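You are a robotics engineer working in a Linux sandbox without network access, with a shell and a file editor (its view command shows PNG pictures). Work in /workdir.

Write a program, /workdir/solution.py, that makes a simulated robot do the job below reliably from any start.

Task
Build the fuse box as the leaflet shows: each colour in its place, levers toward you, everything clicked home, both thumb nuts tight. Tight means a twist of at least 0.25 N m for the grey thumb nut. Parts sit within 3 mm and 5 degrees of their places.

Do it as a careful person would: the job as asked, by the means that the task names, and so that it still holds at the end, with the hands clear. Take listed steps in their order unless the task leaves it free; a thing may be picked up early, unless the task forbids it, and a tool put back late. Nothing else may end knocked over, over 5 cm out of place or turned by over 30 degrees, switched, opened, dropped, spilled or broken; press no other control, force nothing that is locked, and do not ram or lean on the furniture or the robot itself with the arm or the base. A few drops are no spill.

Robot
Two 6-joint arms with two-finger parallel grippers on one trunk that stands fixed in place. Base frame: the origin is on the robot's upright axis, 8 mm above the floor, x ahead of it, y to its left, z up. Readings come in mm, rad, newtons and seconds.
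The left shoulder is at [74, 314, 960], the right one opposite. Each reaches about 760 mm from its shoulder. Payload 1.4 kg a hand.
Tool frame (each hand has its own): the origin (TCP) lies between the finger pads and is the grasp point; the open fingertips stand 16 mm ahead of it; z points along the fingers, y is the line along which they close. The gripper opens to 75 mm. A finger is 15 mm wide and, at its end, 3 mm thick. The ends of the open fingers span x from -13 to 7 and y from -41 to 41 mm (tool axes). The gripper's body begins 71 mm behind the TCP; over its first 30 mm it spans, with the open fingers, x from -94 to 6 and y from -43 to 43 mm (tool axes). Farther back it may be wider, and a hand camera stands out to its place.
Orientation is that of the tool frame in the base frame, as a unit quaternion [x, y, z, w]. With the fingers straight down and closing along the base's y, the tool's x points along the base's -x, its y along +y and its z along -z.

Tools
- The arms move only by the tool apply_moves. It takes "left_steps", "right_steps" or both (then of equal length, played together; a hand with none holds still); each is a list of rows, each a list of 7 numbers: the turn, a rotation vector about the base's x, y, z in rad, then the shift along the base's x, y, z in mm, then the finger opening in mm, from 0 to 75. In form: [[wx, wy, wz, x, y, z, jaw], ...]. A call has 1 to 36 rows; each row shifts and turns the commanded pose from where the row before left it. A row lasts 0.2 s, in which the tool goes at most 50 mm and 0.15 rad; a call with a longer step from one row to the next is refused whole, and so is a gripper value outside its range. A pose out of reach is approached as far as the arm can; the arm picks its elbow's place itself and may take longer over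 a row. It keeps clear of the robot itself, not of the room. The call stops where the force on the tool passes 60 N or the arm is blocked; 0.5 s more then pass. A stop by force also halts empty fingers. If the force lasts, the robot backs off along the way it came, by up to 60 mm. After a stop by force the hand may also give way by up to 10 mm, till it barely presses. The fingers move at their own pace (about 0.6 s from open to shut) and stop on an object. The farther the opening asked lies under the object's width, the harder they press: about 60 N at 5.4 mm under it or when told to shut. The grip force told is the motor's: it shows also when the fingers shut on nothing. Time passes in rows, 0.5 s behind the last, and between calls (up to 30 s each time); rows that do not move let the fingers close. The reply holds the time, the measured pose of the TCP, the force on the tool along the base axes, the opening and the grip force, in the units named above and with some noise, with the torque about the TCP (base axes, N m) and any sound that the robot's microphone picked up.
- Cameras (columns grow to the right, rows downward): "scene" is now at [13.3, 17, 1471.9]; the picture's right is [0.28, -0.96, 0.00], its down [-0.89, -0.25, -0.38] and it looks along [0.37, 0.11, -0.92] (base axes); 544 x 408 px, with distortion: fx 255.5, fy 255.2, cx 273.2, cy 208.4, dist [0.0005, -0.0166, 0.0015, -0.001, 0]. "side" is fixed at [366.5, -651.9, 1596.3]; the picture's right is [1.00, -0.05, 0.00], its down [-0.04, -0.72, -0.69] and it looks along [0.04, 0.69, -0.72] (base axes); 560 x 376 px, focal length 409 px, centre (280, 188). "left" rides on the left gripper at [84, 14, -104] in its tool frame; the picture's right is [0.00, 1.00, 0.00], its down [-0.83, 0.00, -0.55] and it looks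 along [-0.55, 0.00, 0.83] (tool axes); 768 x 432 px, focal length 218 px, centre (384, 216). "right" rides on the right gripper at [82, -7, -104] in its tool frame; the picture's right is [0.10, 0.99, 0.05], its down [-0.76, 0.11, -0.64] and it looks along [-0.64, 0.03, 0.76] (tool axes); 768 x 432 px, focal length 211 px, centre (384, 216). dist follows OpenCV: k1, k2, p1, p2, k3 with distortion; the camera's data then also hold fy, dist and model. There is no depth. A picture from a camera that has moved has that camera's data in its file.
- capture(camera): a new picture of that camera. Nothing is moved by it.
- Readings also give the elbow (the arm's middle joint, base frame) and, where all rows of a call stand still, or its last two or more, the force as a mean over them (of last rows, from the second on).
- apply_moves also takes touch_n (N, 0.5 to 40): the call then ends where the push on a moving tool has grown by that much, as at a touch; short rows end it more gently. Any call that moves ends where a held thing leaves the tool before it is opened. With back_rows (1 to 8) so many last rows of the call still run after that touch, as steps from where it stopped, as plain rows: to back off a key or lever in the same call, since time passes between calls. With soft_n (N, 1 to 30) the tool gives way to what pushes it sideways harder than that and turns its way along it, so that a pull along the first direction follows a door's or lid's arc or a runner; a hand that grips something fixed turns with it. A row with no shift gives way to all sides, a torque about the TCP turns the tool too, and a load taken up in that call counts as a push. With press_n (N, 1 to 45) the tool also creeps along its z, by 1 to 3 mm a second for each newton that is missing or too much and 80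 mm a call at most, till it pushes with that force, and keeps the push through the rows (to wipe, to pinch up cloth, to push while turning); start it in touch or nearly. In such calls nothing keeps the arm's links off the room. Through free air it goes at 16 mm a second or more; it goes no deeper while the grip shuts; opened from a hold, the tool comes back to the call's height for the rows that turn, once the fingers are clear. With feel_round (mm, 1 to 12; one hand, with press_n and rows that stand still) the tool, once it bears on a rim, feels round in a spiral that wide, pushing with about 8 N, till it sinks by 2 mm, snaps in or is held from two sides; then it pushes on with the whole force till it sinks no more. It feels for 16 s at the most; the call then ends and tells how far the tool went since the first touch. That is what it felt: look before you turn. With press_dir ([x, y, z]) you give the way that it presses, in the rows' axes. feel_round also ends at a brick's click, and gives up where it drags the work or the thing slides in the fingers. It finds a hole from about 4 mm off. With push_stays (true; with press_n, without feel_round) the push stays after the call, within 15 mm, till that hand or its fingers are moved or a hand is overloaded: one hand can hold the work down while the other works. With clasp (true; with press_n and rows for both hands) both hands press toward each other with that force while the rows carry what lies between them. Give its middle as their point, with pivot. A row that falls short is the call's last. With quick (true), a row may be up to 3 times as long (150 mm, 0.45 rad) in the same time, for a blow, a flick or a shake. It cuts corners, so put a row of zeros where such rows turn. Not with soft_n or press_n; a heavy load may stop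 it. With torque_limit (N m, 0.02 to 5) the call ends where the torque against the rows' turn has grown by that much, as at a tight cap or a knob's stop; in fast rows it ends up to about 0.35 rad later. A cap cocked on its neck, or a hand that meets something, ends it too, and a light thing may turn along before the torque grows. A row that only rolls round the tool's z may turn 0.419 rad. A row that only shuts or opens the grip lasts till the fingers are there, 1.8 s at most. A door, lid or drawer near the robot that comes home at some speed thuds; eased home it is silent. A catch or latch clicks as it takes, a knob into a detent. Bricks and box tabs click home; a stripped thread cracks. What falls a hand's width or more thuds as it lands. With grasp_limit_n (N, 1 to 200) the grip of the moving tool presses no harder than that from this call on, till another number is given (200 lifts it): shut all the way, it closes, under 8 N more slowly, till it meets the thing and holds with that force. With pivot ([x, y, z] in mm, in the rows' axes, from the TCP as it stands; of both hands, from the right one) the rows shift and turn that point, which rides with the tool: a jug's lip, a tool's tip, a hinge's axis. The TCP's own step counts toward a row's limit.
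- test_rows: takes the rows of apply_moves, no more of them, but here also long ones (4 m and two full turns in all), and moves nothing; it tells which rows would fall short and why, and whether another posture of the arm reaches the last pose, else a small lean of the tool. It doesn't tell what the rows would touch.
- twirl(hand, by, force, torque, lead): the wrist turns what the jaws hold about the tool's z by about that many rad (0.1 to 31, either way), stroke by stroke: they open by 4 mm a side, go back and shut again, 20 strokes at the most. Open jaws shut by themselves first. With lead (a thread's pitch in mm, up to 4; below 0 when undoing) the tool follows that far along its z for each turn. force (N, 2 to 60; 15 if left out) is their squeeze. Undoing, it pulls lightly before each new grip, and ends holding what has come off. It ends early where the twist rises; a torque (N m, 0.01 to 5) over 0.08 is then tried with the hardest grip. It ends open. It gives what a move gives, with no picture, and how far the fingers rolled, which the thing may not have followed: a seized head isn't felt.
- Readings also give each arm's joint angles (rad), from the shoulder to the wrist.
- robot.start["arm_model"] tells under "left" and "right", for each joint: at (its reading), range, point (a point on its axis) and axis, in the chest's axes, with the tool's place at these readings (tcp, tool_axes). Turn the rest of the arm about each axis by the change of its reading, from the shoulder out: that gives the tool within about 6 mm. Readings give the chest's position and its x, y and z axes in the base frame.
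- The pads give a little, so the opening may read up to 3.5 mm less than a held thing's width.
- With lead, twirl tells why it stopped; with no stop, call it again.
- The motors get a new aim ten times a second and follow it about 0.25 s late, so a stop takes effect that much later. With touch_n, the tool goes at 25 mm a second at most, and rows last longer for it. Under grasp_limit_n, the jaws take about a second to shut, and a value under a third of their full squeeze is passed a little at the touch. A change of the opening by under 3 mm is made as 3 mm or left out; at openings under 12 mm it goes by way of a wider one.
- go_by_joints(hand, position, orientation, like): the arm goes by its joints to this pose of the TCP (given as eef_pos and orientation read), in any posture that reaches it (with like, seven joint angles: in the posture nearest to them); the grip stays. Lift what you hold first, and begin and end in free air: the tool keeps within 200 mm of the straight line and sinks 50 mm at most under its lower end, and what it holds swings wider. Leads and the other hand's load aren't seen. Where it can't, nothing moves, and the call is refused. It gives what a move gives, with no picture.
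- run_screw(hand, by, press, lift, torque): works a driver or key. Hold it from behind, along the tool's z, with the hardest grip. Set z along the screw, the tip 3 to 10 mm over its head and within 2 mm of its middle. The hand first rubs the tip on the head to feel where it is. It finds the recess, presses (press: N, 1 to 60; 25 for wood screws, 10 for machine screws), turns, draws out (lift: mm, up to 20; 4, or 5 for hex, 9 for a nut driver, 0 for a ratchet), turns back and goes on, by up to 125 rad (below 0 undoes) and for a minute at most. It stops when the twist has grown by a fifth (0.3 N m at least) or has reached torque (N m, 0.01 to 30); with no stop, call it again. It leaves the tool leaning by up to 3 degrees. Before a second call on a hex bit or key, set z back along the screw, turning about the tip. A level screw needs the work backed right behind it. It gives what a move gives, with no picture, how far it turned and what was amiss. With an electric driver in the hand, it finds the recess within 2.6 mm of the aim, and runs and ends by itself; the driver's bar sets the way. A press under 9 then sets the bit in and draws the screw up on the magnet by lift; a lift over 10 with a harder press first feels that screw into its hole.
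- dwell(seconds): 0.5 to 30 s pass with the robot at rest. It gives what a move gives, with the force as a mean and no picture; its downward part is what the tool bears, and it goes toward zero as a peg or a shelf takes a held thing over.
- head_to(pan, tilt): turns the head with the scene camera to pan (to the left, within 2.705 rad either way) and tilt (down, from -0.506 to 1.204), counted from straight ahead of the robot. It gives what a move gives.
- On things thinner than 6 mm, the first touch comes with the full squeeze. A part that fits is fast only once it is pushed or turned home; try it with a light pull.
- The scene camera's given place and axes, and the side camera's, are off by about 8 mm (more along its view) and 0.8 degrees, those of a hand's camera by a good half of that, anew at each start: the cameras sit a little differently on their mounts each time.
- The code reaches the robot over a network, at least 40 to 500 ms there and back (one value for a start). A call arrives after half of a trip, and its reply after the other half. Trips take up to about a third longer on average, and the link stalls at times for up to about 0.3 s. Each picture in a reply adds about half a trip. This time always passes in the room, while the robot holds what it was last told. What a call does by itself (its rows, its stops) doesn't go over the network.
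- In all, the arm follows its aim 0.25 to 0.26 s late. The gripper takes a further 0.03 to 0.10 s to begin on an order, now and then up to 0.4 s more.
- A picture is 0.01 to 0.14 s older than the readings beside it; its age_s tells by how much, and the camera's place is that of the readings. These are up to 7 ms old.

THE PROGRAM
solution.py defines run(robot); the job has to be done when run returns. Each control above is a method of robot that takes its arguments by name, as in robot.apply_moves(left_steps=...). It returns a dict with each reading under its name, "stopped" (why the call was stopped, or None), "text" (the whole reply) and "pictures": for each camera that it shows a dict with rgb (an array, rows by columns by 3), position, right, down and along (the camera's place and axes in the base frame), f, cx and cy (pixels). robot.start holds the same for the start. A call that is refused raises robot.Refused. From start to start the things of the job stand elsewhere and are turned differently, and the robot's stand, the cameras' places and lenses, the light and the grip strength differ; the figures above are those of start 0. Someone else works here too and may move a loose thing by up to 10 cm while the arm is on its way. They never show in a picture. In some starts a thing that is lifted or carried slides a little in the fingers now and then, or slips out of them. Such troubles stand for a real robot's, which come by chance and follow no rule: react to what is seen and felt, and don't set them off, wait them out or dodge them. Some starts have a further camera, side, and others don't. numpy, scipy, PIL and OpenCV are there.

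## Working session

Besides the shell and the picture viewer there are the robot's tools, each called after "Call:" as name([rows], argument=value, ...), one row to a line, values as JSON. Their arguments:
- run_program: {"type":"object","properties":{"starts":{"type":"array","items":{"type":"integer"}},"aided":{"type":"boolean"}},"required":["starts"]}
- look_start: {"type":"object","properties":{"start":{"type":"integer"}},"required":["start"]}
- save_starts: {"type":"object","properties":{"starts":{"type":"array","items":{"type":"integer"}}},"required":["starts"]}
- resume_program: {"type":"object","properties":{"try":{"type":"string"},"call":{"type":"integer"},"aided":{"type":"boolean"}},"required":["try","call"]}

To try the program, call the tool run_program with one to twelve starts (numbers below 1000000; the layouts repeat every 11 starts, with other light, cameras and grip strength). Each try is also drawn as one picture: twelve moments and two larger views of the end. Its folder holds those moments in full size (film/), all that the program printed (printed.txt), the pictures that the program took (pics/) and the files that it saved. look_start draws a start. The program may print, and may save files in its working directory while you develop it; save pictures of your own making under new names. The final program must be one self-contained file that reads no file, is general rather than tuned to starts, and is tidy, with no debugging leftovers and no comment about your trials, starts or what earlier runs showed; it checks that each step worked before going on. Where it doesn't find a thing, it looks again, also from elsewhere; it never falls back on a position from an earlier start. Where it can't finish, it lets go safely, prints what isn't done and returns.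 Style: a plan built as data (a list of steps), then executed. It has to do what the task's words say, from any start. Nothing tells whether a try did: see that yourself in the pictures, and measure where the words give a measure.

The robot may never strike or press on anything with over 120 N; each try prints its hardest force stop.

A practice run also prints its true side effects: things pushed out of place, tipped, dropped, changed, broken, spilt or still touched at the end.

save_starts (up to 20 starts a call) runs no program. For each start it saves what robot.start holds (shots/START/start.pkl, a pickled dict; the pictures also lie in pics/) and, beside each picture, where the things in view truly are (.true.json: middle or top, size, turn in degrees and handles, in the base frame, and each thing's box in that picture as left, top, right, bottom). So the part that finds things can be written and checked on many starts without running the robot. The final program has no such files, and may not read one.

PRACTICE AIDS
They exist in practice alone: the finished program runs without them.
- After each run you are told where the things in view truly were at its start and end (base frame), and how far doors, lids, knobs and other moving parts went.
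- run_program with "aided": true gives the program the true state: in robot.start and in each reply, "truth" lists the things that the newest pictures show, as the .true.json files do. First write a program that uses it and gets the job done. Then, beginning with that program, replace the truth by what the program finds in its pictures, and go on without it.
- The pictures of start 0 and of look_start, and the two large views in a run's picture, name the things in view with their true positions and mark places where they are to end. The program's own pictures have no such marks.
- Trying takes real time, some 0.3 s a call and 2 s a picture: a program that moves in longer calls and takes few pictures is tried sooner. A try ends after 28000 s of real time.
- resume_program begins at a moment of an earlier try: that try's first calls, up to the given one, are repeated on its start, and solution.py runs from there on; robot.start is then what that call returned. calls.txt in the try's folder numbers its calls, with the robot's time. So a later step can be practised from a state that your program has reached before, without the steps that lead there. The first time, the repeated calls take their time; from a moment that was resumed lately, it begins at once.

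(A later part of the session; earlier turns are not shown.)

```bash
cd /workdir && ls && wc -l src/* && cat src/j_work.py
```

```text
bak
dev
exp
pics
q
runs
shots
solution.py
src
start0
v
    20 src/a_head.py
   159 src/b_geom.py
    82 src/c2_kinds.py
   132 src/c_models.py
   237 src/d_see.py
    79 src/e_arm.py
   296 src/f_find.py
   306 src/g_world.py
   501 src/h_plan.py
   317 src/i_move.py
   515 src/j_work.py
    51 src/k_job.py
  2695 total


# --------------------------------------------------------------------------------------------
# Handling parts
# --------------------------------------------------------------------------------------------

IN_HAND = np.array([0.8, 0.15, 0.8, 0.7 * DEG, 1.5 * DEG, 0.7 * DEG])    # how a part may shift when it is gripped
LIGHT_PUSH, FIRM_PUSH, HARD_PUSH = 7.0, 18.0, 48.0      # N
SNUG, TIGHT = 0.18, 0.45        # N m
HOLD_POINTS = [(x, -68, 42.9) for x in (-100, -50, 0, 50, 100)]     # on the cover
PATIENCE = 8        # setbacks in one step
DITHER = [(0, 0), (0, 0), (1, 0), (-1, 0), (0, 1), (0, -1), (1.7, 1), (-1.7, -1), (1.7, -1), (-1.7, 1)]


class Fitter(Crew):
    def __init__(self, robot):
        super().__init__(robot)
        self.fitted = {}

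    def seat(self, step):
        """The place for a step's part, counted from the base or from the fitted part that bears it."""
        place = np.array(step.place) * self.world.scale
        for part, done in self.fitted.items():
            if done.kind == step.on:
                return part.pose @ shift(place - np.array(done.place) * self.world.scale)
        return self.world.base.pose @ shift(place)

    def nearest_hand(self, point):
        free = [hand for hand in self.hands if not self.world.held_by(hand)]
        return min(free, key=lambda hand: np.linalg.norm(point - ROOT[hand.side]))

    def seek(self, parts):
        """Looks for lost parts: where they were last, then all over the table, and at last on other things."""
        world, views = self.world, []
        rounds = [[(self.nearest_hand(p), np.r_[p[:2], world.ground(p)[0]], distance, UP) for distance in (240, 280, 280, 320)]
                  for p in (part.last_place for part in parts) if p is not None]
        rounds += [[(hand, *spot) for spot in self.tour(hand)] for hand in self.hands]
        for spots in rounds:
            for hand, target, distance, toward in spots:
                self.park(self.other(hand))
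                views.append(self.look_at(hand, target, distance, 95, toward=toward, unlike=views))
            self.spot(Search(views, world), parts)
            if any(part.rel is not None for part in parts):
                return
        self.spot(Rummage(views, world), parts)

    def take(self, hand, part, grasp):
        """Shuts the fingers on a part and makes it the hand's.  The pads centre it and square it up."""
        world, grasps = self.world, grasps_of(part.kind, self.world.scale)
        G, width = grasps.poses[grasp], grasps.widths[grasp]
        self.open(hand, 0, grasp_limit_n=200)
        if not width - 4 < hand.width < width + 2.5:
            missed = f'the fingers shut to {hand.width:.1f} mm, not {width:.1f} mm'
            self.open(hand, max(width, hand.width) + 9)
            if not isinstance(part.parent, Hand):
                world.lose(part)
            raise Setback(missed)
        off = gap(shift(PAD_MIDDLE), inv(hand.pose) @ part.pose @ G @ shift(PAD_MIDDLE)) * [1, 0, 1, 0, 1, 0]
        pads = hand.pose @ shift(PAD_MIDDLE)
        world.put(part, pads @ twist(off) @ shift(-PAD_MIDDLE) @ inv(G), hand, IN_HAND, pads)
        part.grasp, part.hold, part.grip_width = grasp, G, hand.width

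    def pick(self, part, leg):
        world, hand, grasps = self.world, leg.hand, grasps_of(part.kind, self.world.scale)
        self.park(self.other(hand))
        world.put(part, leg.pose, part.parent, spread(1.5, 60 / part.shape.radius, 0.4))
        relief, opening = world.relief(), grasps.askew(part.pose, leg.skew)[1][leg.grasp]

        def tool():
            return off_ground(world, *grasps.askew(part.pose, leg.skew))[leg.grasp]

        hand.jaw = opening
        hand.open_to(opening)
        height = self.clear_above(hand, raised(tool(), 16), relief)[2, 3] - tool()[2, 3]
        self.travel(hand, raised(tool(), height), relief)
        views = [self.examine(hand, part)]
        for side in (1, -1):
            if part.doubts.max() > -0.3:
                self.go_before(hand, part.centre, 170, toward=side * part.pose[:3, 2] * [1, 1, 0] + 0.7 * UP, unlike=views)
                views.append(self.examine(hand, part))
        if len(views) > 1:
            hand.jaw = opening
            self.travel(hand, raised(tool(), height), relief)
            self.look(hand)
        self.settle(hand, raised(tool(), height - 6), 1.0)
        self.look(hand)
        self.settle(hand, raised(tool(), height - 6), 1.0)
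        self.step(hand, (6 - height) * UP, 8)
        self.look(hand)
        if self.settle(hand, tool(), 0.8, tries=3) > 2.5:
            raise Setback(f'the fingers do not get round the {part.kind}')
        if part.centre[2] < world.ground(part.centre)[0] + 4:       # a thin part is taken right at the ground
            self.step(hand, -2.5 * UP, 2)
        self.take(hand, part, leg.grasp)
        self.step(hand, 3 * UP, 3)
        self.line(hand, self.clear_above(hand, self.aimed_pose(hand), world.relief()), 12)
        self.check_grip(hand)
        self.examine(hand, part)

    def drag(self, part, leg):
        """Sets the shut fingertips lightly on a part and slides it along."""
        world, hand, relief = self.world, leg.hand, self.world.relief()
        self.park(self.other(hand))
        self.open(hand, 0)
        world.put(part, leg.pose, world.board, spread(2, 80 / part.shape.radius, 0.15))
        tip = lowest_tip(leg.tool)

        def tool(height):
            moved = apply(part.pose @ inv(leg.pose) @ leg.tool - leg.tool, tip)
            return shift(moved * [1, 1, 0] + height * UP) @ leg.tool

        self.travel(hand, self.clear_above(hand, tool(16), relief), relief)
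        self.examine(hand, part)
        self.line(hand, tool(4), 8)
        self.look(hand)
        self.settle(hand, tool(2), 1.0, [tip], 4)
        loads = [braced(hand.side, hand.aim, share * LIGHT_PUSH * UP, tip) for share in np.linspace(0, 1, 5)]
        way = self.straight(hand, raised(self.aimed_pose(hand), -2), shift(leg.way) @ tool(0), 7)
        loads += [braced(hand.side, aim, LIGHT_PUSH * (UP - 0.3 * unit(leg.way)), tip) for aim in way]
        self.play(hand, loads, rest=2, slack=30)
        self.play(hand, between(hand.aim, way[-1], 4, 1), slack=30)
        world.put(part, shift(leg.way) @ part.pose, world.board, spread(4, 5, 0.1))
        self.line(hand, self.clear_above(hand, raised(self.aimed_pose(hand), 16), world.relief()), 6)
        self.examine(hand, part)

    def check_grip(self, hand):
        part = self.world.held_by(hand)
        if part and hand.width < min(0.8 + part.grip_width / 4, part.grip_width - 0.8):
            self.world.lose(part)
            raise Setback(f'the {part.kind} has slipped out')

    def check_hold(self, hand, part, *things):
        """Sees how the part sits in the fingers."""
        self.check_grip(hand)
        self.world.loosen(part, IN_HAND * 0.5, hand.pose @ shift(PAD_MIDDLE))
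        self.look(hand, part, *things)
        if note_slide(part):
            raise Setback(f'the {part.kind} has slid in the fingers')

    def let_go(self, hand, part, parent, T):
        """Opens the fingers and lifts them.  The part is expected to come to rest at T."""
        self.open(hand, max(hand.width + 9, 15))
        distance, angle = apart(part.pose, T)
        self.line(hand, raised(self.aimed_pose(hand), 10), 10)
        self.world.put(part, T, parent, spread(1 + distance / 3, 50 / part.shape.radius + angle / 2))
        self.line(hand, self.clear_above(hand, raised(self.aimed_pose(hand), 5), self.world.relief()), 10)
        self.look(hand, self.world.base, part)

    def lay(self, part, leg):
        world, hand, relief = self.world, part.parent, self.world.relief()
        self.park(self.other(hand))
        self.travel(hand, self.clear_above(hand, leg.pose @ inv(part.rel), relief), relief)
        self.check_hold(hand, part)
        self.settle(hand, raised(leg.pose @ inv(part.rel), 4), 1.5, apply(part.rel, part.shape.corners))
        self.lower(hand, (leg.pose @ inv(part.rel))[2, 3] - 0.7)
        self.ease(hand)
        self.let_go(hand, part, world.board, part.pose)
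        for _ in range(4):
            self.open(hand, 0)
            if hand.width < 1.5:
                return
            self.wipe(hand, relief)

    def wipe(self, hand, relief):
        """Levers off what clings to a finger, by setting the fingers on the ground at another slant."""
        tips = self.aimed_pose(hand) @ shift(0, 0, TIP)
        poses = np.array([tips @ turn('y', pitch) @ shift(0, 0, -TIP) for pitch in (-30, 30)])
        self.open(hand, hand.width + 20)
        self.line(hand, poses[np.argmin(reach_cost(hand, raised(poses, -25)) + relief.cost(poses, hand.width) + poses[:, 2, 2])])
        self.lower(hand, hand.pose[2, 3] - 45)
        self.step(hand, 35 * UP, 8)

    def hand_over(self, part, leg):
        world, giver, taker, grasps = self.world, part.parent, leg.hand, grasps_of(part.kind, self.world.scale)
        G, relief = grasps.poses[leg.grasp], world.relief()
        self.park(taker)
        self.travel(giver, leg.pose @ inv(part.rel), relief)
        self.check_hold(giver, part)
        taker.jaw = grasps.openings[leg.grasp] + 4
        self.travel(taker, part.pose @ G @ shift(0, 0, -60), relief)
        self.examine(taker, part)
        for back, tolerance in ((35, 3), (18, 1.2), (0, 0.8)):
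            self.settle(taker, part.pose @ G @ shift(0, 0, -back), tolerance)
            self.look(taker)
        self.look(giver)
        self.settle(taker, part.pose @ G, 0.8)
        self.take(taker, part, leg.grasp)
        self.open(giver, giver.width + 12)
        self.line(giver, self.aimed_pose(giver) @ shift(0, 0, -50), 12)
        self.look(giver)
        self.park(giver)

    def fit(self, part, leg, step):
        """Lowers a held part into its place, a little to another side each time that it does not go in."""
        world, hand, relief, snaps = self.world, part.parent, self.world.relief(), self.snaps

        def tool(height, x=0.0, y=0.0):
            return self.seat(step) @ shift(x, y, height) @ leg.pose @ inv(part.rel)

        def align(T, tolerance, tries=8):
            return self.settle(hand, T, tolerance, apply(part.rel, part.shape.corners), tries)

        def look(*things):
            for eye in eyes:
                self.look(eye, *things)

        def height():
            corners = apply(part.rel, part.shape.corners)
            return np.percentile((apply(hand.pose, corners) - apply(tool(0), corners))[:, 2], 70)

        self.park(self.other(hand))
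        self.travel(hand, self.clear_above(hand, tool(step.entry, step.aside), relief), relief)
        self.jog(0.5)
        self.check_hold(hand, part, world.base)
        for level in np.arange(step.entry + 2, height() + 12, 16)[::-1]:
            align(tool(min(level, max(height(), step.entry + 2)), step.aside), 1.8, 3)
        vain_pushes = 0
        for x, y in DITHER:
            eyes = self.watch(hand, part) + [hand]
            for tolerance in (1.0, 0.6):
                look()
                miss = align(tool(step.entry, x + step.aside / 10, y), tolerance)
            if miss > 3.5:
                raise Setback(f'the {part.kind} cannot be lined up')
            self.lower(hand, tool(step.release)[2, 3])
            if height() > step.release + step.proud:
                self.rub(hand, part)
                self.lower(hand, tool(step.release)[2, 3])
            world.loosen(part, IN_HAND, hand.pose @ shift(PAD_MIDDLE))
            look()
            if height() < step.release + 4.5:
                self.park(self.other(hand))
                force = min(HARD_PUSH, 4 / abs(leverage(hand.side, hand.arm.q, PAD_MIDDLE)[3:, 2]).max())
                if not step.snaps or self.snaps > snaps or self.press(hand, force, PAD_MIDDLE):
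                    break
                vain_pushes += 1
                if force < 0.9 * HARD_PUSH or vain_pushes == 3:
                    break
            self.step(hand, (tool(max(step.entry + 1, height() + 3))[2, 3] - self.aimed_pose(hand)[2, 3]) * UP, 6)
            self.jog(1.0)
            self.check_hold(hand, part, world.base)
        else:
            self.lay(part, Route(world, part).put_down())
            raise Setback(f'the {part.kind} does not go into its place')
        self.ease(hand)
        self.let_go(hand, part, world.base, self.seat(step) @ shift(0, 0, step.thread) @ leg.pose)

        def home():
            return self.snaps > snaps if step.snaps else self.in_place(part, step)

        if step.push and not home():
            self.push_home(part, step)
        if not home():
            raise Setback(f'the {part.kind} is not home')

    def jog(self, size):
        """Allows for the box having been pushed a little, and the cover on it within its play."""
        world = self.world
        world.loosen(world.base, spread(size, 0.4 * size, 0.1))
        for part, step in self.fitted.items():
            if part.kind == 'cover':
                world.fade(part, inv(world.base.pose) @ self.seat(step), 1 - 0.25 * size, spread(1, 0.5, 0.4))

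    def in_place(self, part, step):
        """Whether a part is seen to sit in its place, or on the thread over it."""
        middle = shift(part.shape.middle)
        offs = [gap(self.seat(step) @ middle, part.pose @ twin @ middle) for twin in KINDS[part.kind].twins]
        off = min(offs, key=lambda off: np.linalg.norm(off[3:]))
        if step.thread:
            off[2], off[5] = max(off[2] - step.thread - 2, 0), 0
        return part.seen and np.linalg.norm(off[:3]) < 2.5 and np.linalg.norm(off[3:]) < (4.5 + step.thread) * DEG

    def watch(self, hand, part):
        """Brings the other hand's camera to see a held part from the side.  Lists that hand if it gets there."""
        watcher, top = self.other(hand), apply(part.pose, part.shape.high * UP)
        side = unit(np.cross(UP, hand.camera.pose[:3, 3] - hand.pose[:3, 3]))
        try:
            self.go_before(watcher, top, 190, toward=side * np.sign(side @ (ROOT[watcher.side] - top)) + UP)
        except Setback:
            return []
        return [watcher]

    def lower(self, hand, level):
        """Goes down in short steps till the tool is at a level, or touches something."""
        for _ in range(12):
            if hand.force[2] < TOUCH and hand.pose[2, 3] > level + 0.7:
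                self.step(hand, max(level - hand.pose[2, 3], -4) * UP, 2, rest=2)

    def rub(self, hand, part):
        """Circles and twists a part that bears lightly on a rim, so that it finds its way in."""
        start, centre = self.aimed_pose(hand), shift(part.centre)
        sizes, angles = np.sin(np.linspace(0, np.pi, 24)), np.arange(24) * 50 * DEG
        moves = [shift(2.8 * size * np.cos(a), 2.8 * size * np.sin(a), 0) @ turn('z', 1.2 * size * np.sin(0.6 * a))
                 for size, a in zip(sizes, angles)]
        self.play(hand, [self.aim_for(hand, centre @ move @ inv(centre) @ start) for move in moves], rest=2)
        self.jog(0.5)

    def touch(self, hands, thing, points, avoided=None):
        """Sets a hand's shut fingertips on one of some points of a thing, clear of the other hand's `avoided` poses."""
        world, relief, ways = self.world, self.world.relief(), []
        for hand, point in itertools.product(hands, points):
            poses = facing(hand.side, apply(thing.pose, point)) @ LEANS @ shift(0, 0, -TIP)
            cost = reach_cost(hand, poses) + relief.cost(raised(poses, 5), 0) + 8 * (1 + poses[:, 2, 2]) + abs(poses[:, 2, 1])
            if avoided is not None:
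                room = least_gap(arm_balls(hand.side, poses), arm_balls(self.other(hand).side, avoided)).min(1)
                cost += np.where(room > 35, 100 / np.maximum(room, 35), np.inf)
            ways.append((cost.min(), hand, inv(thing.pose) @ poses[np.argmin(cost)]))
        cost, hand, G = min(ways, key=lambda way: way[0])
        if not np.isfinite(cost):
            return None
        self.park(self.other(hand))
        self.open(hand, 0)
        high = self.clear_above(hand, thing.pose @ G, relief)
        height = high[2, 3] - (thing.pose @ G)[2, 3]
        self.travel(hand, high, relief)
        self.look(hand, world.base)
        self.settle(hand, raised(thing.pose @ G, height - 5), 1.0, [[0, 0, TIP]])
        self.step(hand, (5 - height) * UP, 4)
        self.lower(hand, hand.pose[2, 3] - 8)
        return hand

    def push_home(self, part, step):
        """Pushes a part down with shut fingertips."""
        world = self.world
        proud = part.centre[2] - apply(self.seat(step), part.shape.middle)[2]
        point = apply(inv(part.pose) @ raised(self.seat(step), proud), np.array(step.push) * world.scale)
        hand = self.touch(self.hands, part, [point])
        if hand:
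            self.press(hand, HARD_PUSH if step.snaps else FIRM_PUSH, [0, 0, TIP])
            self.step(hand, 25 * UP)
            world.put(part, raised(part.pose, -proud), world.base, spread(2, 2))
            self.look(hand, world.base)

    @contextmanager
    def pressing(self, hand, force, point):
        """Pushes straight down ever harder, till something snaps home or the force is reached, and later eases off."""
        snaps, start, load = self.snaps, hand.aim, np.zeros(3)
        out = unit((apply(hand.pose, WRIST) - ROOT[hand.side]) * [1, 1, 0])
        try:
            for _ in range(16):
                if self.snaps > snaps or hand.force[2] > force - 1.5:
                    break
                aside = hand.force * [1, 1, 0] - 0.75 * out * (out @ hand.force)    # friction shows most along the arm
                load += min(4.5, force - hand.force[2]) * UP - 0.6 * aside
                self.play(hand, between(hand.aim, braced(hand.side, start, load, point), 5, 2.5), rest=2)
            yield
        finally:
            self.play(hand, between(hand.aim, start, 8, 4), rest=2)

    def press(self, hand, force, point):
        snaps = self.snaps
        with self.pressing(hand, force, point):
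            return self.snaps > snaps

    def ease(self, hand):
        for _ in range(5):
            if hand.force[2] > 3:
                self.step(hand, 0.55 * hand.force[2] * UP, 6, rest=2)

    def longest_stroke(self, step, relief, opening):
        """The hand and grasp that turn a nut the farthest in one stroke, and the stroke's headings."""
        found, headings = [], np.arange(540, 0, -7.5)
        for hand, lean in itertools.product(self.hands, range(-20, 56, 5)):
            G = shift(0, 0, 13) @ turn('y', 180 - lean) @ shift(-PAD_MIDDLE)
            poses = self.seat(step) @ np.array([turn('z', heading) for heading in headings]) @ G
            cost = np.maximum(reach_cost(hand, poses), reach_cost(hand, raised(poses, 15))) + relief.cost(poses, opening)
            for count in range(4, 25):
                worst = np.lib.stride_tricks.sliding_window_view(cost, count).max(1)
                first = np.argmin(worst)
                found.append((worst[first] + 60 / count + abs(lean) / 50, hand, G, headings[first:first + count]))
        cost, *stroke = min(found, key=lambda stroke: stroke[0])
        if not np.isfinite(cost):
            raise Setback('no hand can turn the nut')
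        return stroke

    def tighten(self, part, step):
        """Screws a nut down while the other hand holds the box."""
        world, opening = self.world, 2 * part.shape.high[0] + 9
        hand, G, headings = self.longest_stroke(step, world.relief([part]), opening)
        cover = next(thing for thing in self.fitted if thing.kind == 'cover')

        def tool(heading):
            return self.seat(step) @ turn('z', heading) @ G

        stroke = np.array([raised(tool(heading), height) for heading in headings for height in (0, 50)])
        helper = self.touch([self.other(hand)], cover, np.array(HOLD_POINTS) * world.scale, stroke)
        if not helper:
            self.park(self.other(hand))
        with self.pressing(helper, FIRM_PUSH, [0, 0, TIP]) if helper else nullcontext():
            hand.jaw = opening
            self.travel(hand, self.clear_above(hand, raised(tool(headings[0]), 20), world.relief()), world.relief())
            self.jog(0.5)
            self.look(hand, world.base)
            self.examine(hand, part)
            if not self.in_place(part, step):
                world.put(part, part.pose, world.board, spread(1, 3))
                raise Setback('the nut is not on its stud')
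            self.settle(hand, raised(tool(headings[0]), 18), 1.5, [PAD_MIDDLE], 3)
            self.line(hand, tool(headings[0]), 8)
            try:
                tight = any(self.turn_nut(hand, part, tool, headings, turned > 8 * 360)
                            for turned in np.arange(0, 11 * 360, np.ptp(headings)))
            finally:
                self.open(hand, opening)
            self.line(hand, self.clear_above(hand, raised(self.aimed_pose(hand), 20), world.relief()), 10)
            self.park(hand)
        if not tight:
            if (part.pose - self.seat(step))[2, 3] > step.thread - 1:
                world.put(part, part.pose, world.board, spread(1, 3))     # it has not caught, and can be lifted off
            raise Setback('the nut does not get tight')

    def turn_nut(self, hand, part, tool, headings, overdue):
        """One stroke with a grip that slips before the thread is hurt, and a hard one if the nut is snug."""
        opening = hand.jaw

        def swivel(headings):
            self.play(hand, [self.aim_for(hand, tool(heading)) for heading in headings], rest=2)
            return hand.torque[2]

        def grip(force):
            self.world.loosen(part, spread(0.2, 0.3, 3), part.pose)
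            self.jog(0.3)
            self.look(hand)
            self.settle(hand, tool(headings[0]), 1.5, [PAD_MIDDLE], 2)
            self.open(hand, 0, grasp_limit_n=force)
            if hand.width < 1.6 * part.shape.high[0]:
                raise Setback('the fingers miss the nut')

        def go_back(last):
            self.open(hand, opening)
            self.play(hand, [self.aim_for(hand, tool(heading)) for heading in headings[headings >= last][::-1]])

        grip(18)
        snug = swivel(headings) > SNUG or overdue
        print('nut', hand.torque, hand.force.round(), hand.width, snug, _fmt(inv(tool(0)) @ part.pose), _fmt(self.world.base.rel))
        go_back(headings[-1])
        if not snug:
            return False
        grip(200)
        twists = [0.0] * 3
        for heading in np.arange(headings[0], headings[-1], -3.0)[1:]:
            twists.append(swivel([heading]))
            if np.mean(twists[-4:]) >= TIGHT:
                print('final', twists)
                swivel([heading + 3])
                return True
            if len(twists) > 10 and max(twists[-3:]) < SNUG - 0.04:
                break
        print('final', twists)
        go_back(heading)
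        return False

    def bring(self, step):
        """Takes a part of the step's kind from where it lies to its place.  Tells whether that has worked."""
        actions = {'drag': self.drag, 'pick': self.pick, 'lay': self.lay, 'pass': self.hand_over,
                   'fit': lambda part, leg: self.fit(part, leg, step)}
        shunned, part, leg, placed, setbacks = [], None, None, False, 0
        for _ in range(80):
            try:
                if placed:
                    if step.thread:
                        self.tighten(part, step)
                    self.fitted[part] = step
                    return True
                if leg and leg.then and not note_slide(part):
                    leg = leg.then
                else:
                    part, leg = self.choose(step, shunned)
                if leg.action == 'pick' and part.kind == step.kind:
                    shunned.append((leg.hand, leg.grasp))
                actions[leg.action](part, leg)
                placed = leg.action == 'fit'
            except Setback as trouble:
                print(f'{step.kind}: {trouble}')
                leg, placed, setbacks = None, placed and part.parent is self.world.base, setbacks + 1
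                if setbacks > PATIENCE:
                    break
        return False

    def choose(self, step, shunned):
        """The part that is easiest to bring, or one that is in its way, and its next leg."""
        world, goal = self.world, raised(self.seat(step), step.release)
        for hand in self.hands:
            self.check_grip(hand)
            if part := world.held_by(hand):
                leg = part.kind == step.kind and Route(world, part, goal, shunned).next_leg()
                return part, leg or Route(world, part).put_down()
        wanted = [part for part in world.parts if part.kind == step.kind and part not in self.fitted]
        if all(part.rel is None for part in wanted):
            self.seek(wanted)
        loose = [part for part in world.parts if part.rel is not None and part not in self.fitted]
        wanted = [part for part in wanted if part in loose]
        shut_in = [Route(world, other, without=wanted) for other in loose if other.kind == step.hinders]
        for part, route in itertools.product(wanted, shut_in):
            if route.hindered_by((part.shape, goal)) and (leg := Route(world, route.part).next_leg()):
                return route.part, leg
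        ways = [first_move(world, part, loose, goal, shunned) for part in wanted]
        _, part, leg = min(ways, key=lambda way: way[0], default=[None] * 3)
        if not leg:
            for part in wanted:
                world.lose(part)
            raise Setback('no way to bring it is found' if wanted else 'it is not in sight')
        return part, leg

    def withdraw(self):
        """Lays down what the hands hold, and takes them away from the work."""
        for hand in sorted(self.hands, key=lambda hand: not self.world.held_by(hand)):
            for _ in range(3):
                with suppress(Setback):
                    self.check_grip(hand)
                    if part := self.world.held_by(hand):
                        self.lay(part, Route(self.world, part).put_down())
            with suppress(Setback):
                self.open(hand, max(hand.width + 9, 15))
                self.park(hand)
```

```bash
cd /workdir && cat src/i_move.py
```

```text
# --------------------------------------------------------------------------------------------
# Moving and looking
# --------------------------------------------------------------------------------------------

TOUCH = 5.5     # N; an upward force over this is more than the joints' friction
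DETOURS = [(0, 0), (60, 0), (0, 60), (60, 60), (120, 0), (0, 120), (120, 60)]   # toward the arm's root, away from the other hand


class Setback(Exception):
    """An action did not work out; the step looks again and tries anew."""


def between(A, B, mm, degrees=6.0):
    """Poses on the straight way from A to B, at most so far apart."""
    distance, angle = apart(A, B)
    count = int(max(distance / mm, angle / degrees)) + 1
    return [nudge(A, gap(A, B) * (k + 1) / count) for k in range(count)]


def swing(side, a, b, mm=42.0, degrees=7.8):
    """Poses on the way from one set of joint angles to another, at most so far apart."""
    poses = linkage(side, np.linspace(a, b, 21))[0]
    distance, angle = np.max([apart(A, B) for A, B in zip(poses, poses[1:])], axis=0) * 20
    return list(linkage(side, np.linspace(a, b, int(max(distance / mm, angle / degrees)) + 2)[1:])[0])


class Crew:
    """The robot's two hands at work in the world."""

    def __init__(self, robot):
        self.robot, self.world = robot, World(robot.start)
        self.hands = list(self.world.hands.values())
        self.snaps = 0

    def other(self, hand):
        return self.hands[hand is self.hands[0]]

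    def play(self, hand, aims, rest=1, slack=14, **options):
        """Leads the hand through these aims, which are poses as the arm reads them."""
        aims = [hand.aim, *aims]
        aims += aims[-1:] * rest
        rows = [[*np.roll(gap(A, B), 3).tolist(), float(hand.jaw)] for A, B in zip(aims, aims[1:])]
        for first in range(0, len(rows), 36):
            hand.aim = aims[min(first + 36, len(rows))]
            self.send(hand, rows[first:first + 36], **options)
            if apart(hand.reached, hand.aim)[0] > slack + 2.5 * abs(hand.force[2]):
                self.send(hand, [[0] * 6 + rows[-1][6:]] * 3)
                hand.aim = hand.reached
                raise Setback(f'the {hand.side} arm fell short')
        if np.linalg.norm(hand.force) < TOUCH:      # the robot's own sum of all rows drifts
            hand.aim = nudge(hand.aim, 0.15 * gap(hand.aim, hand.reached))

    def send(self, hand, rows, **options):
        reply = self.robot.apply_moves(**{hand.side + '_steps': rows}, **options)
        self.snaps += any(word in reply['text'].partition('heard')[2] for word in ('snap', 'click'))
        for each in self.hands:
            each.read(reply)
            if reply['stopped']:
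                each.aim = each.reached
        if reply['stopped']:
            raise Setback(reply['stopped'].partition(';')[0])

    def open(self, hand, width, **options):
        hand.jaw = min(width, 75.0)
        self.play(hand, [], rest=2, **options)

    def aim_for(self, hand, T):
        """The aim that brings the tool truly to a pose, or as near to it as the arm reaches."""
        for _ in range(60):
            q, margin = hand.reach(T)
            if margin > 1:
                return linkage(hand.side, q)[0]
            if (q > LOWEST + 0.01).all() and (q < HIGHEST - 0.01).all():
                T = shift(-3 * unit((apply(T, WRIST) - ROOT[hand.side]) * [1, 1, 0])) @ T
            else:
                q = np.clip(q, LOWEST + 0.03, HIGHEST - 0.03)
                T = nudge(T, gap(T, linkage(hand.side, q + hand.arm.bends(q))[0] @ hand.rel) * [0, 0, 0, 0.3, 0.3, 0.3])
        raise Setback('a pose is out of reach')

    def aimed_pose(self, hand):
        """Where the tool would truly be if it were at its aim."""
        q = joints(hand.side, hand.aim)[0]
        return linkage(hand.side, q + hand.arm.bends(q))[0] @ hand.rel

    def straight(self, hand, A, B, pace):
        aims = [self.aim_for(hand, T) for T in [A] + between(A, B, pace)]
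        return [T for a, b in zip(aims, aims[1:]) for T in between(a, b, 40)]

    def line(self, hand, T, pace=20.0, **options):
        return self.play(hand, self.straight(hand, self.aimed_pose(hand), T, pace), **options)

    def step(self, hand, vector, pace=20.0, **options):
        return self.line(hand, shift(vector) @ self.aimed_pose(hand), pace, **options)

    def settle(self, hand, T, tolerance, points=None, tries=8):
        """Corrects the aim till the points (tool frame) are where this pose has them.  Returns their miss."""
        points = np.array([[0, -15, TIP], [0, 15, TIP]]) if points is None else points
        for attempt in range(tries + 1):
            miss = np.linalg.norm((apply(T, points) - apply(hand.pose, points)) * [1, 1, 0.5], axis=1).max()
            if miss < tolerance * (1 + 0.05 * attempt) or attempt == tries or self.held_up(hand):
                return miss
            self.line(hand, nudge(self.aimed_pose(hand), gap(hand.pose, T) * (0.9 if miss > 2 else 0.65)))

    def held_up(self, hand):
        """Whether something keeps the hand from its aim."""
        return hand.force[2] > TOUCH or np.linalg.norm(gap(hand.pose, self.aimed_pose(hand))[:2]) > 4

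    def room_between(self, hand, poses, sunk=0.0):
        """For each pose of a hand, about its distance from the other arm, even if that sinks so far.

        The robot keeps its arms apart as it reads them, so that counts as well as where they truly are."""
        other = self.other(hand)
        true = [poses, np.array([other.pose, raised(other.pose, -sunk)])]
        read = [linkage(each.side, each.reach(T)[0])[0] for each, T in zip((hand, other), true)]
        return np.min([least_gap(arm_balls(hand.side, A), arm_balls(other.side, B)) for A, B in (true, read)], axis=(0, 2))

    def free(self, hand, poses, relief):
        """Whether the hand, with what it holds, is well clear of everything at each pose."""
        poses, part = np.array(poses), self.world.held_by(hand)
        clear = np.isfinite(relief.cost(poses, hand.width, CLEAR) + relief.cost(poses, max(hand.jaw, hand.width), CLEAR))
        if part:
            clear &= relief.over(poses @ part.rel, skin(part.shape.solids, 12), CLEAR).min(1) > 0
        return clear

    def clear_above(self, hand, T, relief):
        """The lowest pose over T at which the hand is well clear."""
        poses = [raised(T, height) for height in range(0, 200, 4)]
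        return poses[np.argmax(np.r_[self.free(hand, poses, relief)[:-1], True])]

    def way_to(self, hand, T, relief, sunk=0.0):
        """Aims that take the hand to a pose that is well clear, over what is in the way and round the other arm."""
        start = self.aimed_pose(hand)
        lifted = self.clear_above(hand, start, relief)
        rooms = self.room_between(hand, np.array([lifted, T]), sunk)
        enough = min(rooms[0] - 3, max(rooms[1] - 3, -5), 14 + sunk / 2)

        def detour(end, room, inward, aside, level):
            wrist = apply(end, WRIST)
            ways = unit(np.array([ROOT[hand.side] - wrist, wrist - apply(self.other(hand).pose, WRIST)]) * [1, 1, 0])
            return shift([inward, aside] @ ways * (room < 200) + max(level - end[2, 3], 0) * UP) @ end

        for sideways, extra in itertools.product(DETOURS, (-np.inf, 0, 25, 50, 80, 120, 170)):
            with suppress(Setback):
                level = max(lifted[2, 3], T[2, 3]) + extra
                A, B = (detour(end, room, *sideways, level) for end, room in zip((lifted, T), rooms))
                up = self.straight(hand, start, lifted, 25) + self.straight(hand, lifted, A, 25)
                a, b = (joints(hand.side, aim)[0] for aim in (up[-1], self.aim_for(hand, B)))
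                way = swing(hand.side, a + hand.arm.bends(a), b + hand.arm.bends(b), 10, 4)
                way = np.array(between(lifted, A, 10) + way + between(B, T, 10)[:-1])
                if self.room_between(hand, way, sunk).min() > enough:
                    free = self.free(hand, raised(way, 2), relief)
                    if free[min(np.argmax(free), 4):].all():
                        return up + swing(hand.side, a, b) + self.straight(hand, B, T, 25)

    def travel(self, hand, T, relief):
        aims = self.way_to(hand, T, relief)
        if not aims:
            raise Setback(f'there is no free way for the {hand.side} hand')
        self.play(hand, aims)

    def park(self, hand):
        T = facing(hand.side, [240, 520 * np.sign(ROOT[hand.side][1]), 970])
        if apart(hand.aim, T)[0] > 60:
            self.travel(hand, T, self.world.relief())

    def photo(self, hand):
        view = View(self.robot.capture(camera=hand.side)['pictures'][hand.side])
        view.develop(hand.gain, hand.palette)
        return view

    def look(self, hand, *things):
        """Takes a picture and corrects the estimates by it.  The things named may have slid."""
        view = self.photo(hand)
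        self.world.enter(hand, view)
        for thing in things:
            self.world.catch_up(hand, view, thing)
        self.world.observe(hand, view)
        return view

    def examine(self, hand, part):
        """Looks at a part from near by, to make sure of where and which way round it is."""
        view = self.look(hand, part)
        view.own = [item for item in view.own if item[0] is not part.shape]
        search = Search([view], self.world, [part])
        if part.shown >= 25:
            if not isinstance(part.parent, Hand) and (part.support < 0.12 or search.has_moved(part)):
                self.world.lose(part)
                raise Setback(f'the {part.kind} is not where it was')
            if not self.make_out(search, part):
                raise Setback(f'the {part.kind} is another way round')
        return view

    def make_out(self, search, part):
        """Adds what the views tell about which way round a part is.  Tells whether the estimate stands."""
        poses, odds = search.rivals(part)
        part.doubts = np.maximum(part.doubts + odds, -1)
        if part.doubts.max() < 0.02:
            return True
        self.world.put(part, poses[part.doubts.argmax()], part.parent, spread(1.0, 40 / part.shape.radius))
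        part.doubts = np.array([-min(part.doubts.max(), 0.15)])
        return False

    def vantage(self, hand, target, distance, relief, toward=UP, unlike=()):
        """A tool pose whose camera sees the target from about this distance and direction, and its cost."""
        turns = np.array([turn('x', side) @ turn('y', -pitch) @ turn('z', roll) for side in (-50, -25, 0, 25, 50)
                          for pitch in range(-15, 61, 15) for roll in range(-105, 106, 30)])
        rays = unit(np.array([[0, -0.3, 1], [-0.5, -0.25, 1], [0.5, -0.25, 1]]))
        factors = np.repeat([1, 1.25, 1.55, 1.9], len(rays))
        aims = apply(hand.camera.rel, np.tile(rays, (4, 1)) * distance * factors[:, None])
        poses = (facing(hand.side, target) @ turns[:, None] @ np.array([shift(-aim) for aim in aims])).reshape(-1, 4, 4)
        sight = (poses @ hand.camera.rel)[:, :3, 3] - target
        cost = 3 * np.tile(factors, len(turns)) - 4 * unit(sight) @ unit(toward) + reach_cost(hand, poses) * 2
        cost += 0.15 * abs(hand.reach(poses)[0] - hand.arm.q).max(1)
        for view in unlike:
            cost += 2.5 * np.exp(-(np.linalg.norm(unit(sight) - unit(view.pose[:3, 3] - target), axis=1) / 0.5) ** 2)
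        some = np.argsort(cost)[:min(600, np.isfinite(cost).sum())]
        line = target + unit(sight[some])[:, None] * np.arange(25, 150, 8)[:, None]
        cost[some] += 4 * (relief.over(np.eye(4)[None], line.reshape(-1, 3), BARE).reshape(len(some), -1).min(1) < 0)
        for centre, radius in zip(apply(self.other(hand).pose, BALLS[2:, :3]), BALLS[2:, 3]):
            cost[some] += 2 * (np.linalg.norm(line - centre, axis=2).min(1) < 0.8 * radius)
        return poses[some], cost[some]

    def look_at(self, hand, target, distance, blind=False, **wishes):
        """Brings the camera before a target.  `blind`: keeps over the height that any part may have."""
        self.go_before(hand, target, distance, blind, **wishes)
        return self.look(hand)

    def go_before(self, hand, target, distance, blind=False, **wishes):
        world = self.world
        poses, cost = self.vantage(hand, target, distance, world.relief(), **wishes)
        extra = [(Shape([block(600, 330, (0, blind), 'unknown')]), world.board.pose)] if blind else []
        extra += [(part.shape, part.pose) for part in [world.held_by(self.other(hand))] if part]
        relief = world.relief(extra=extra)
        if not world.held_by(hand):
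            hand.jaw = 15.0
        room = self.room_between(hand, poses, 25)
        cost += relief.cost(poses, 15, WIDE) + np.where(room > 32, 40 / np.maximum(room, 32), np.inf)
        for k in np.argsort(cost)[:min(40, np.isfinite(cost).sum()):8]:
            aims = self.way_to(hand, poses[k], relief, 25)
            if aims:
                return self.play(hand, aims)
        raise Setback('there is no place to look from')

    def find_kit(self):
        """Finds the box roughly with the head's camera."""
        world = self.world
        for pan in (None, 0, -0.4, 0.4):
            if pan is not None:
                self.robot.head_to(pan=pan, tilt=1.1)
            view = View(self.robot.capture(camera='scene')['pictures']['scene'])
            likeness, T = find_base(view, world.kit_shapes(), shift(480, 0, 748) @ turn('z', -90), 360, range(-40, 41, 4))
            if likeness > 0.45:
                world.put(world.board, T, None, spread(0, 0))
                world.put(world.base, T, world.board, spread(0, 0))
                return world.doubt()
        raise Setback('the box is not in sight')

    def tour(self, hand):
        """The spots that a hand looks at in a survey, with distances and directions."""
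        k = -np.sign(ROOT[hand.side][1])
        spots = [(0, 0, 330, 0.3, -0.6), (0, 0, 280, 0.9, 0), (0, 0, 280, -0.3, -0.6), (70, 190, 250, 0, 0),
                 (230, 130, 260, -0.3, -0.1), (380, 130, 260, 0.5, -0.2), (400, -30, 260, 0.4, -0.2),
                 (300, -40, 250, 0, -0.7), (200, -70, 250, -0.2, 0)]
        board = self.world.board.pose
        return [(apply(board, [k * x, y, 10]), distance, board[:3, :3] @ [k * a, b, 1]) for x, y, distance, a, b in spots]

    def survey(self):
        """Learns the arms' errors, the kit's size and colours, and where the parts lie."""
        world, taken = self.world, []
        for hand in self.hands:
            home = facing(hand.side, [240, 520 * np.sign(ROOT[hand.side][1]), 970])
            self.play(hand, swing(hand.side, joints(hand.side, hand.aim)[0], joints(hand.side, home)[0]))
        self.find_kit()
        for hand in self.hands:
            for number, (target, distance, toward) in enumerate(self.tour(hand)):
                self.go_before(hand, target, distance, 95 if number else 130, toward=toward)
                view = self.photo(hand)
                world.enter(hand, view)
                if number == 0 or number < 3 and not world.base.seen:
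                    world.assume(hand, world.base, find_base(view, world.kit_shapes(), world.base.pose, 90, range(-9, 10, 3))[1])
                world.observe(hand, view)
                taken.append((hand, hand.width, view))
            self.park(hand)
            hand.gain, hand.palette = learn_colours([view for each, _, view in taken if each is hand], world.items())
        world.doubt()
        for hand, width, view in taken:
            parked = hand.arm.q
            view.develop(hand.gain, hand.palette)
            hand.open_to(width)
            world.enter(hand, view)
            world.observe(hand, view)
            hand.arm.read(parked)
        world.fix_scale()
        search = Search([view for *_, view in taken], world)
        search.explain(world.items()[:-1])
        T, support = search.settle(Shape(leaflet_model(208, 'white')), world.scenery()[-1][1], (12, 12, 8, 5, 3))
        if support > 0.15:
            world.leaflet_rel = inv(world.board.pose) @ T
        self.spot(search, world.parts)

    def spot(self, search, parts):
        """Finds these parts in the search's views.  Devices that lie on their side are told apart last."""
        world = self.world
        for lying in (False, True):
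            for part in parts:
                kind = KINDS[part.kind]
                if part.rel is not None:
                    continue
                search.explain(world.items())
                rests = kind.rests[:1] if part.kind in ROW and not lying else kind.rests
                T = search.find(part, rests, kind.paints + ('white',) * (lying and part.kind in ROW), 0.35 if lying else 0.45)
                if T is not None:
                    world.put(part, T, world.board, spread(1.0, 40 / part.shape.radius))
                    part.doubts = np.array([kind.unlikeliness(T) - kind.unlikeliness(T @ A) for A in kind.look_alikes])
                    self.make_out(search, part)
```

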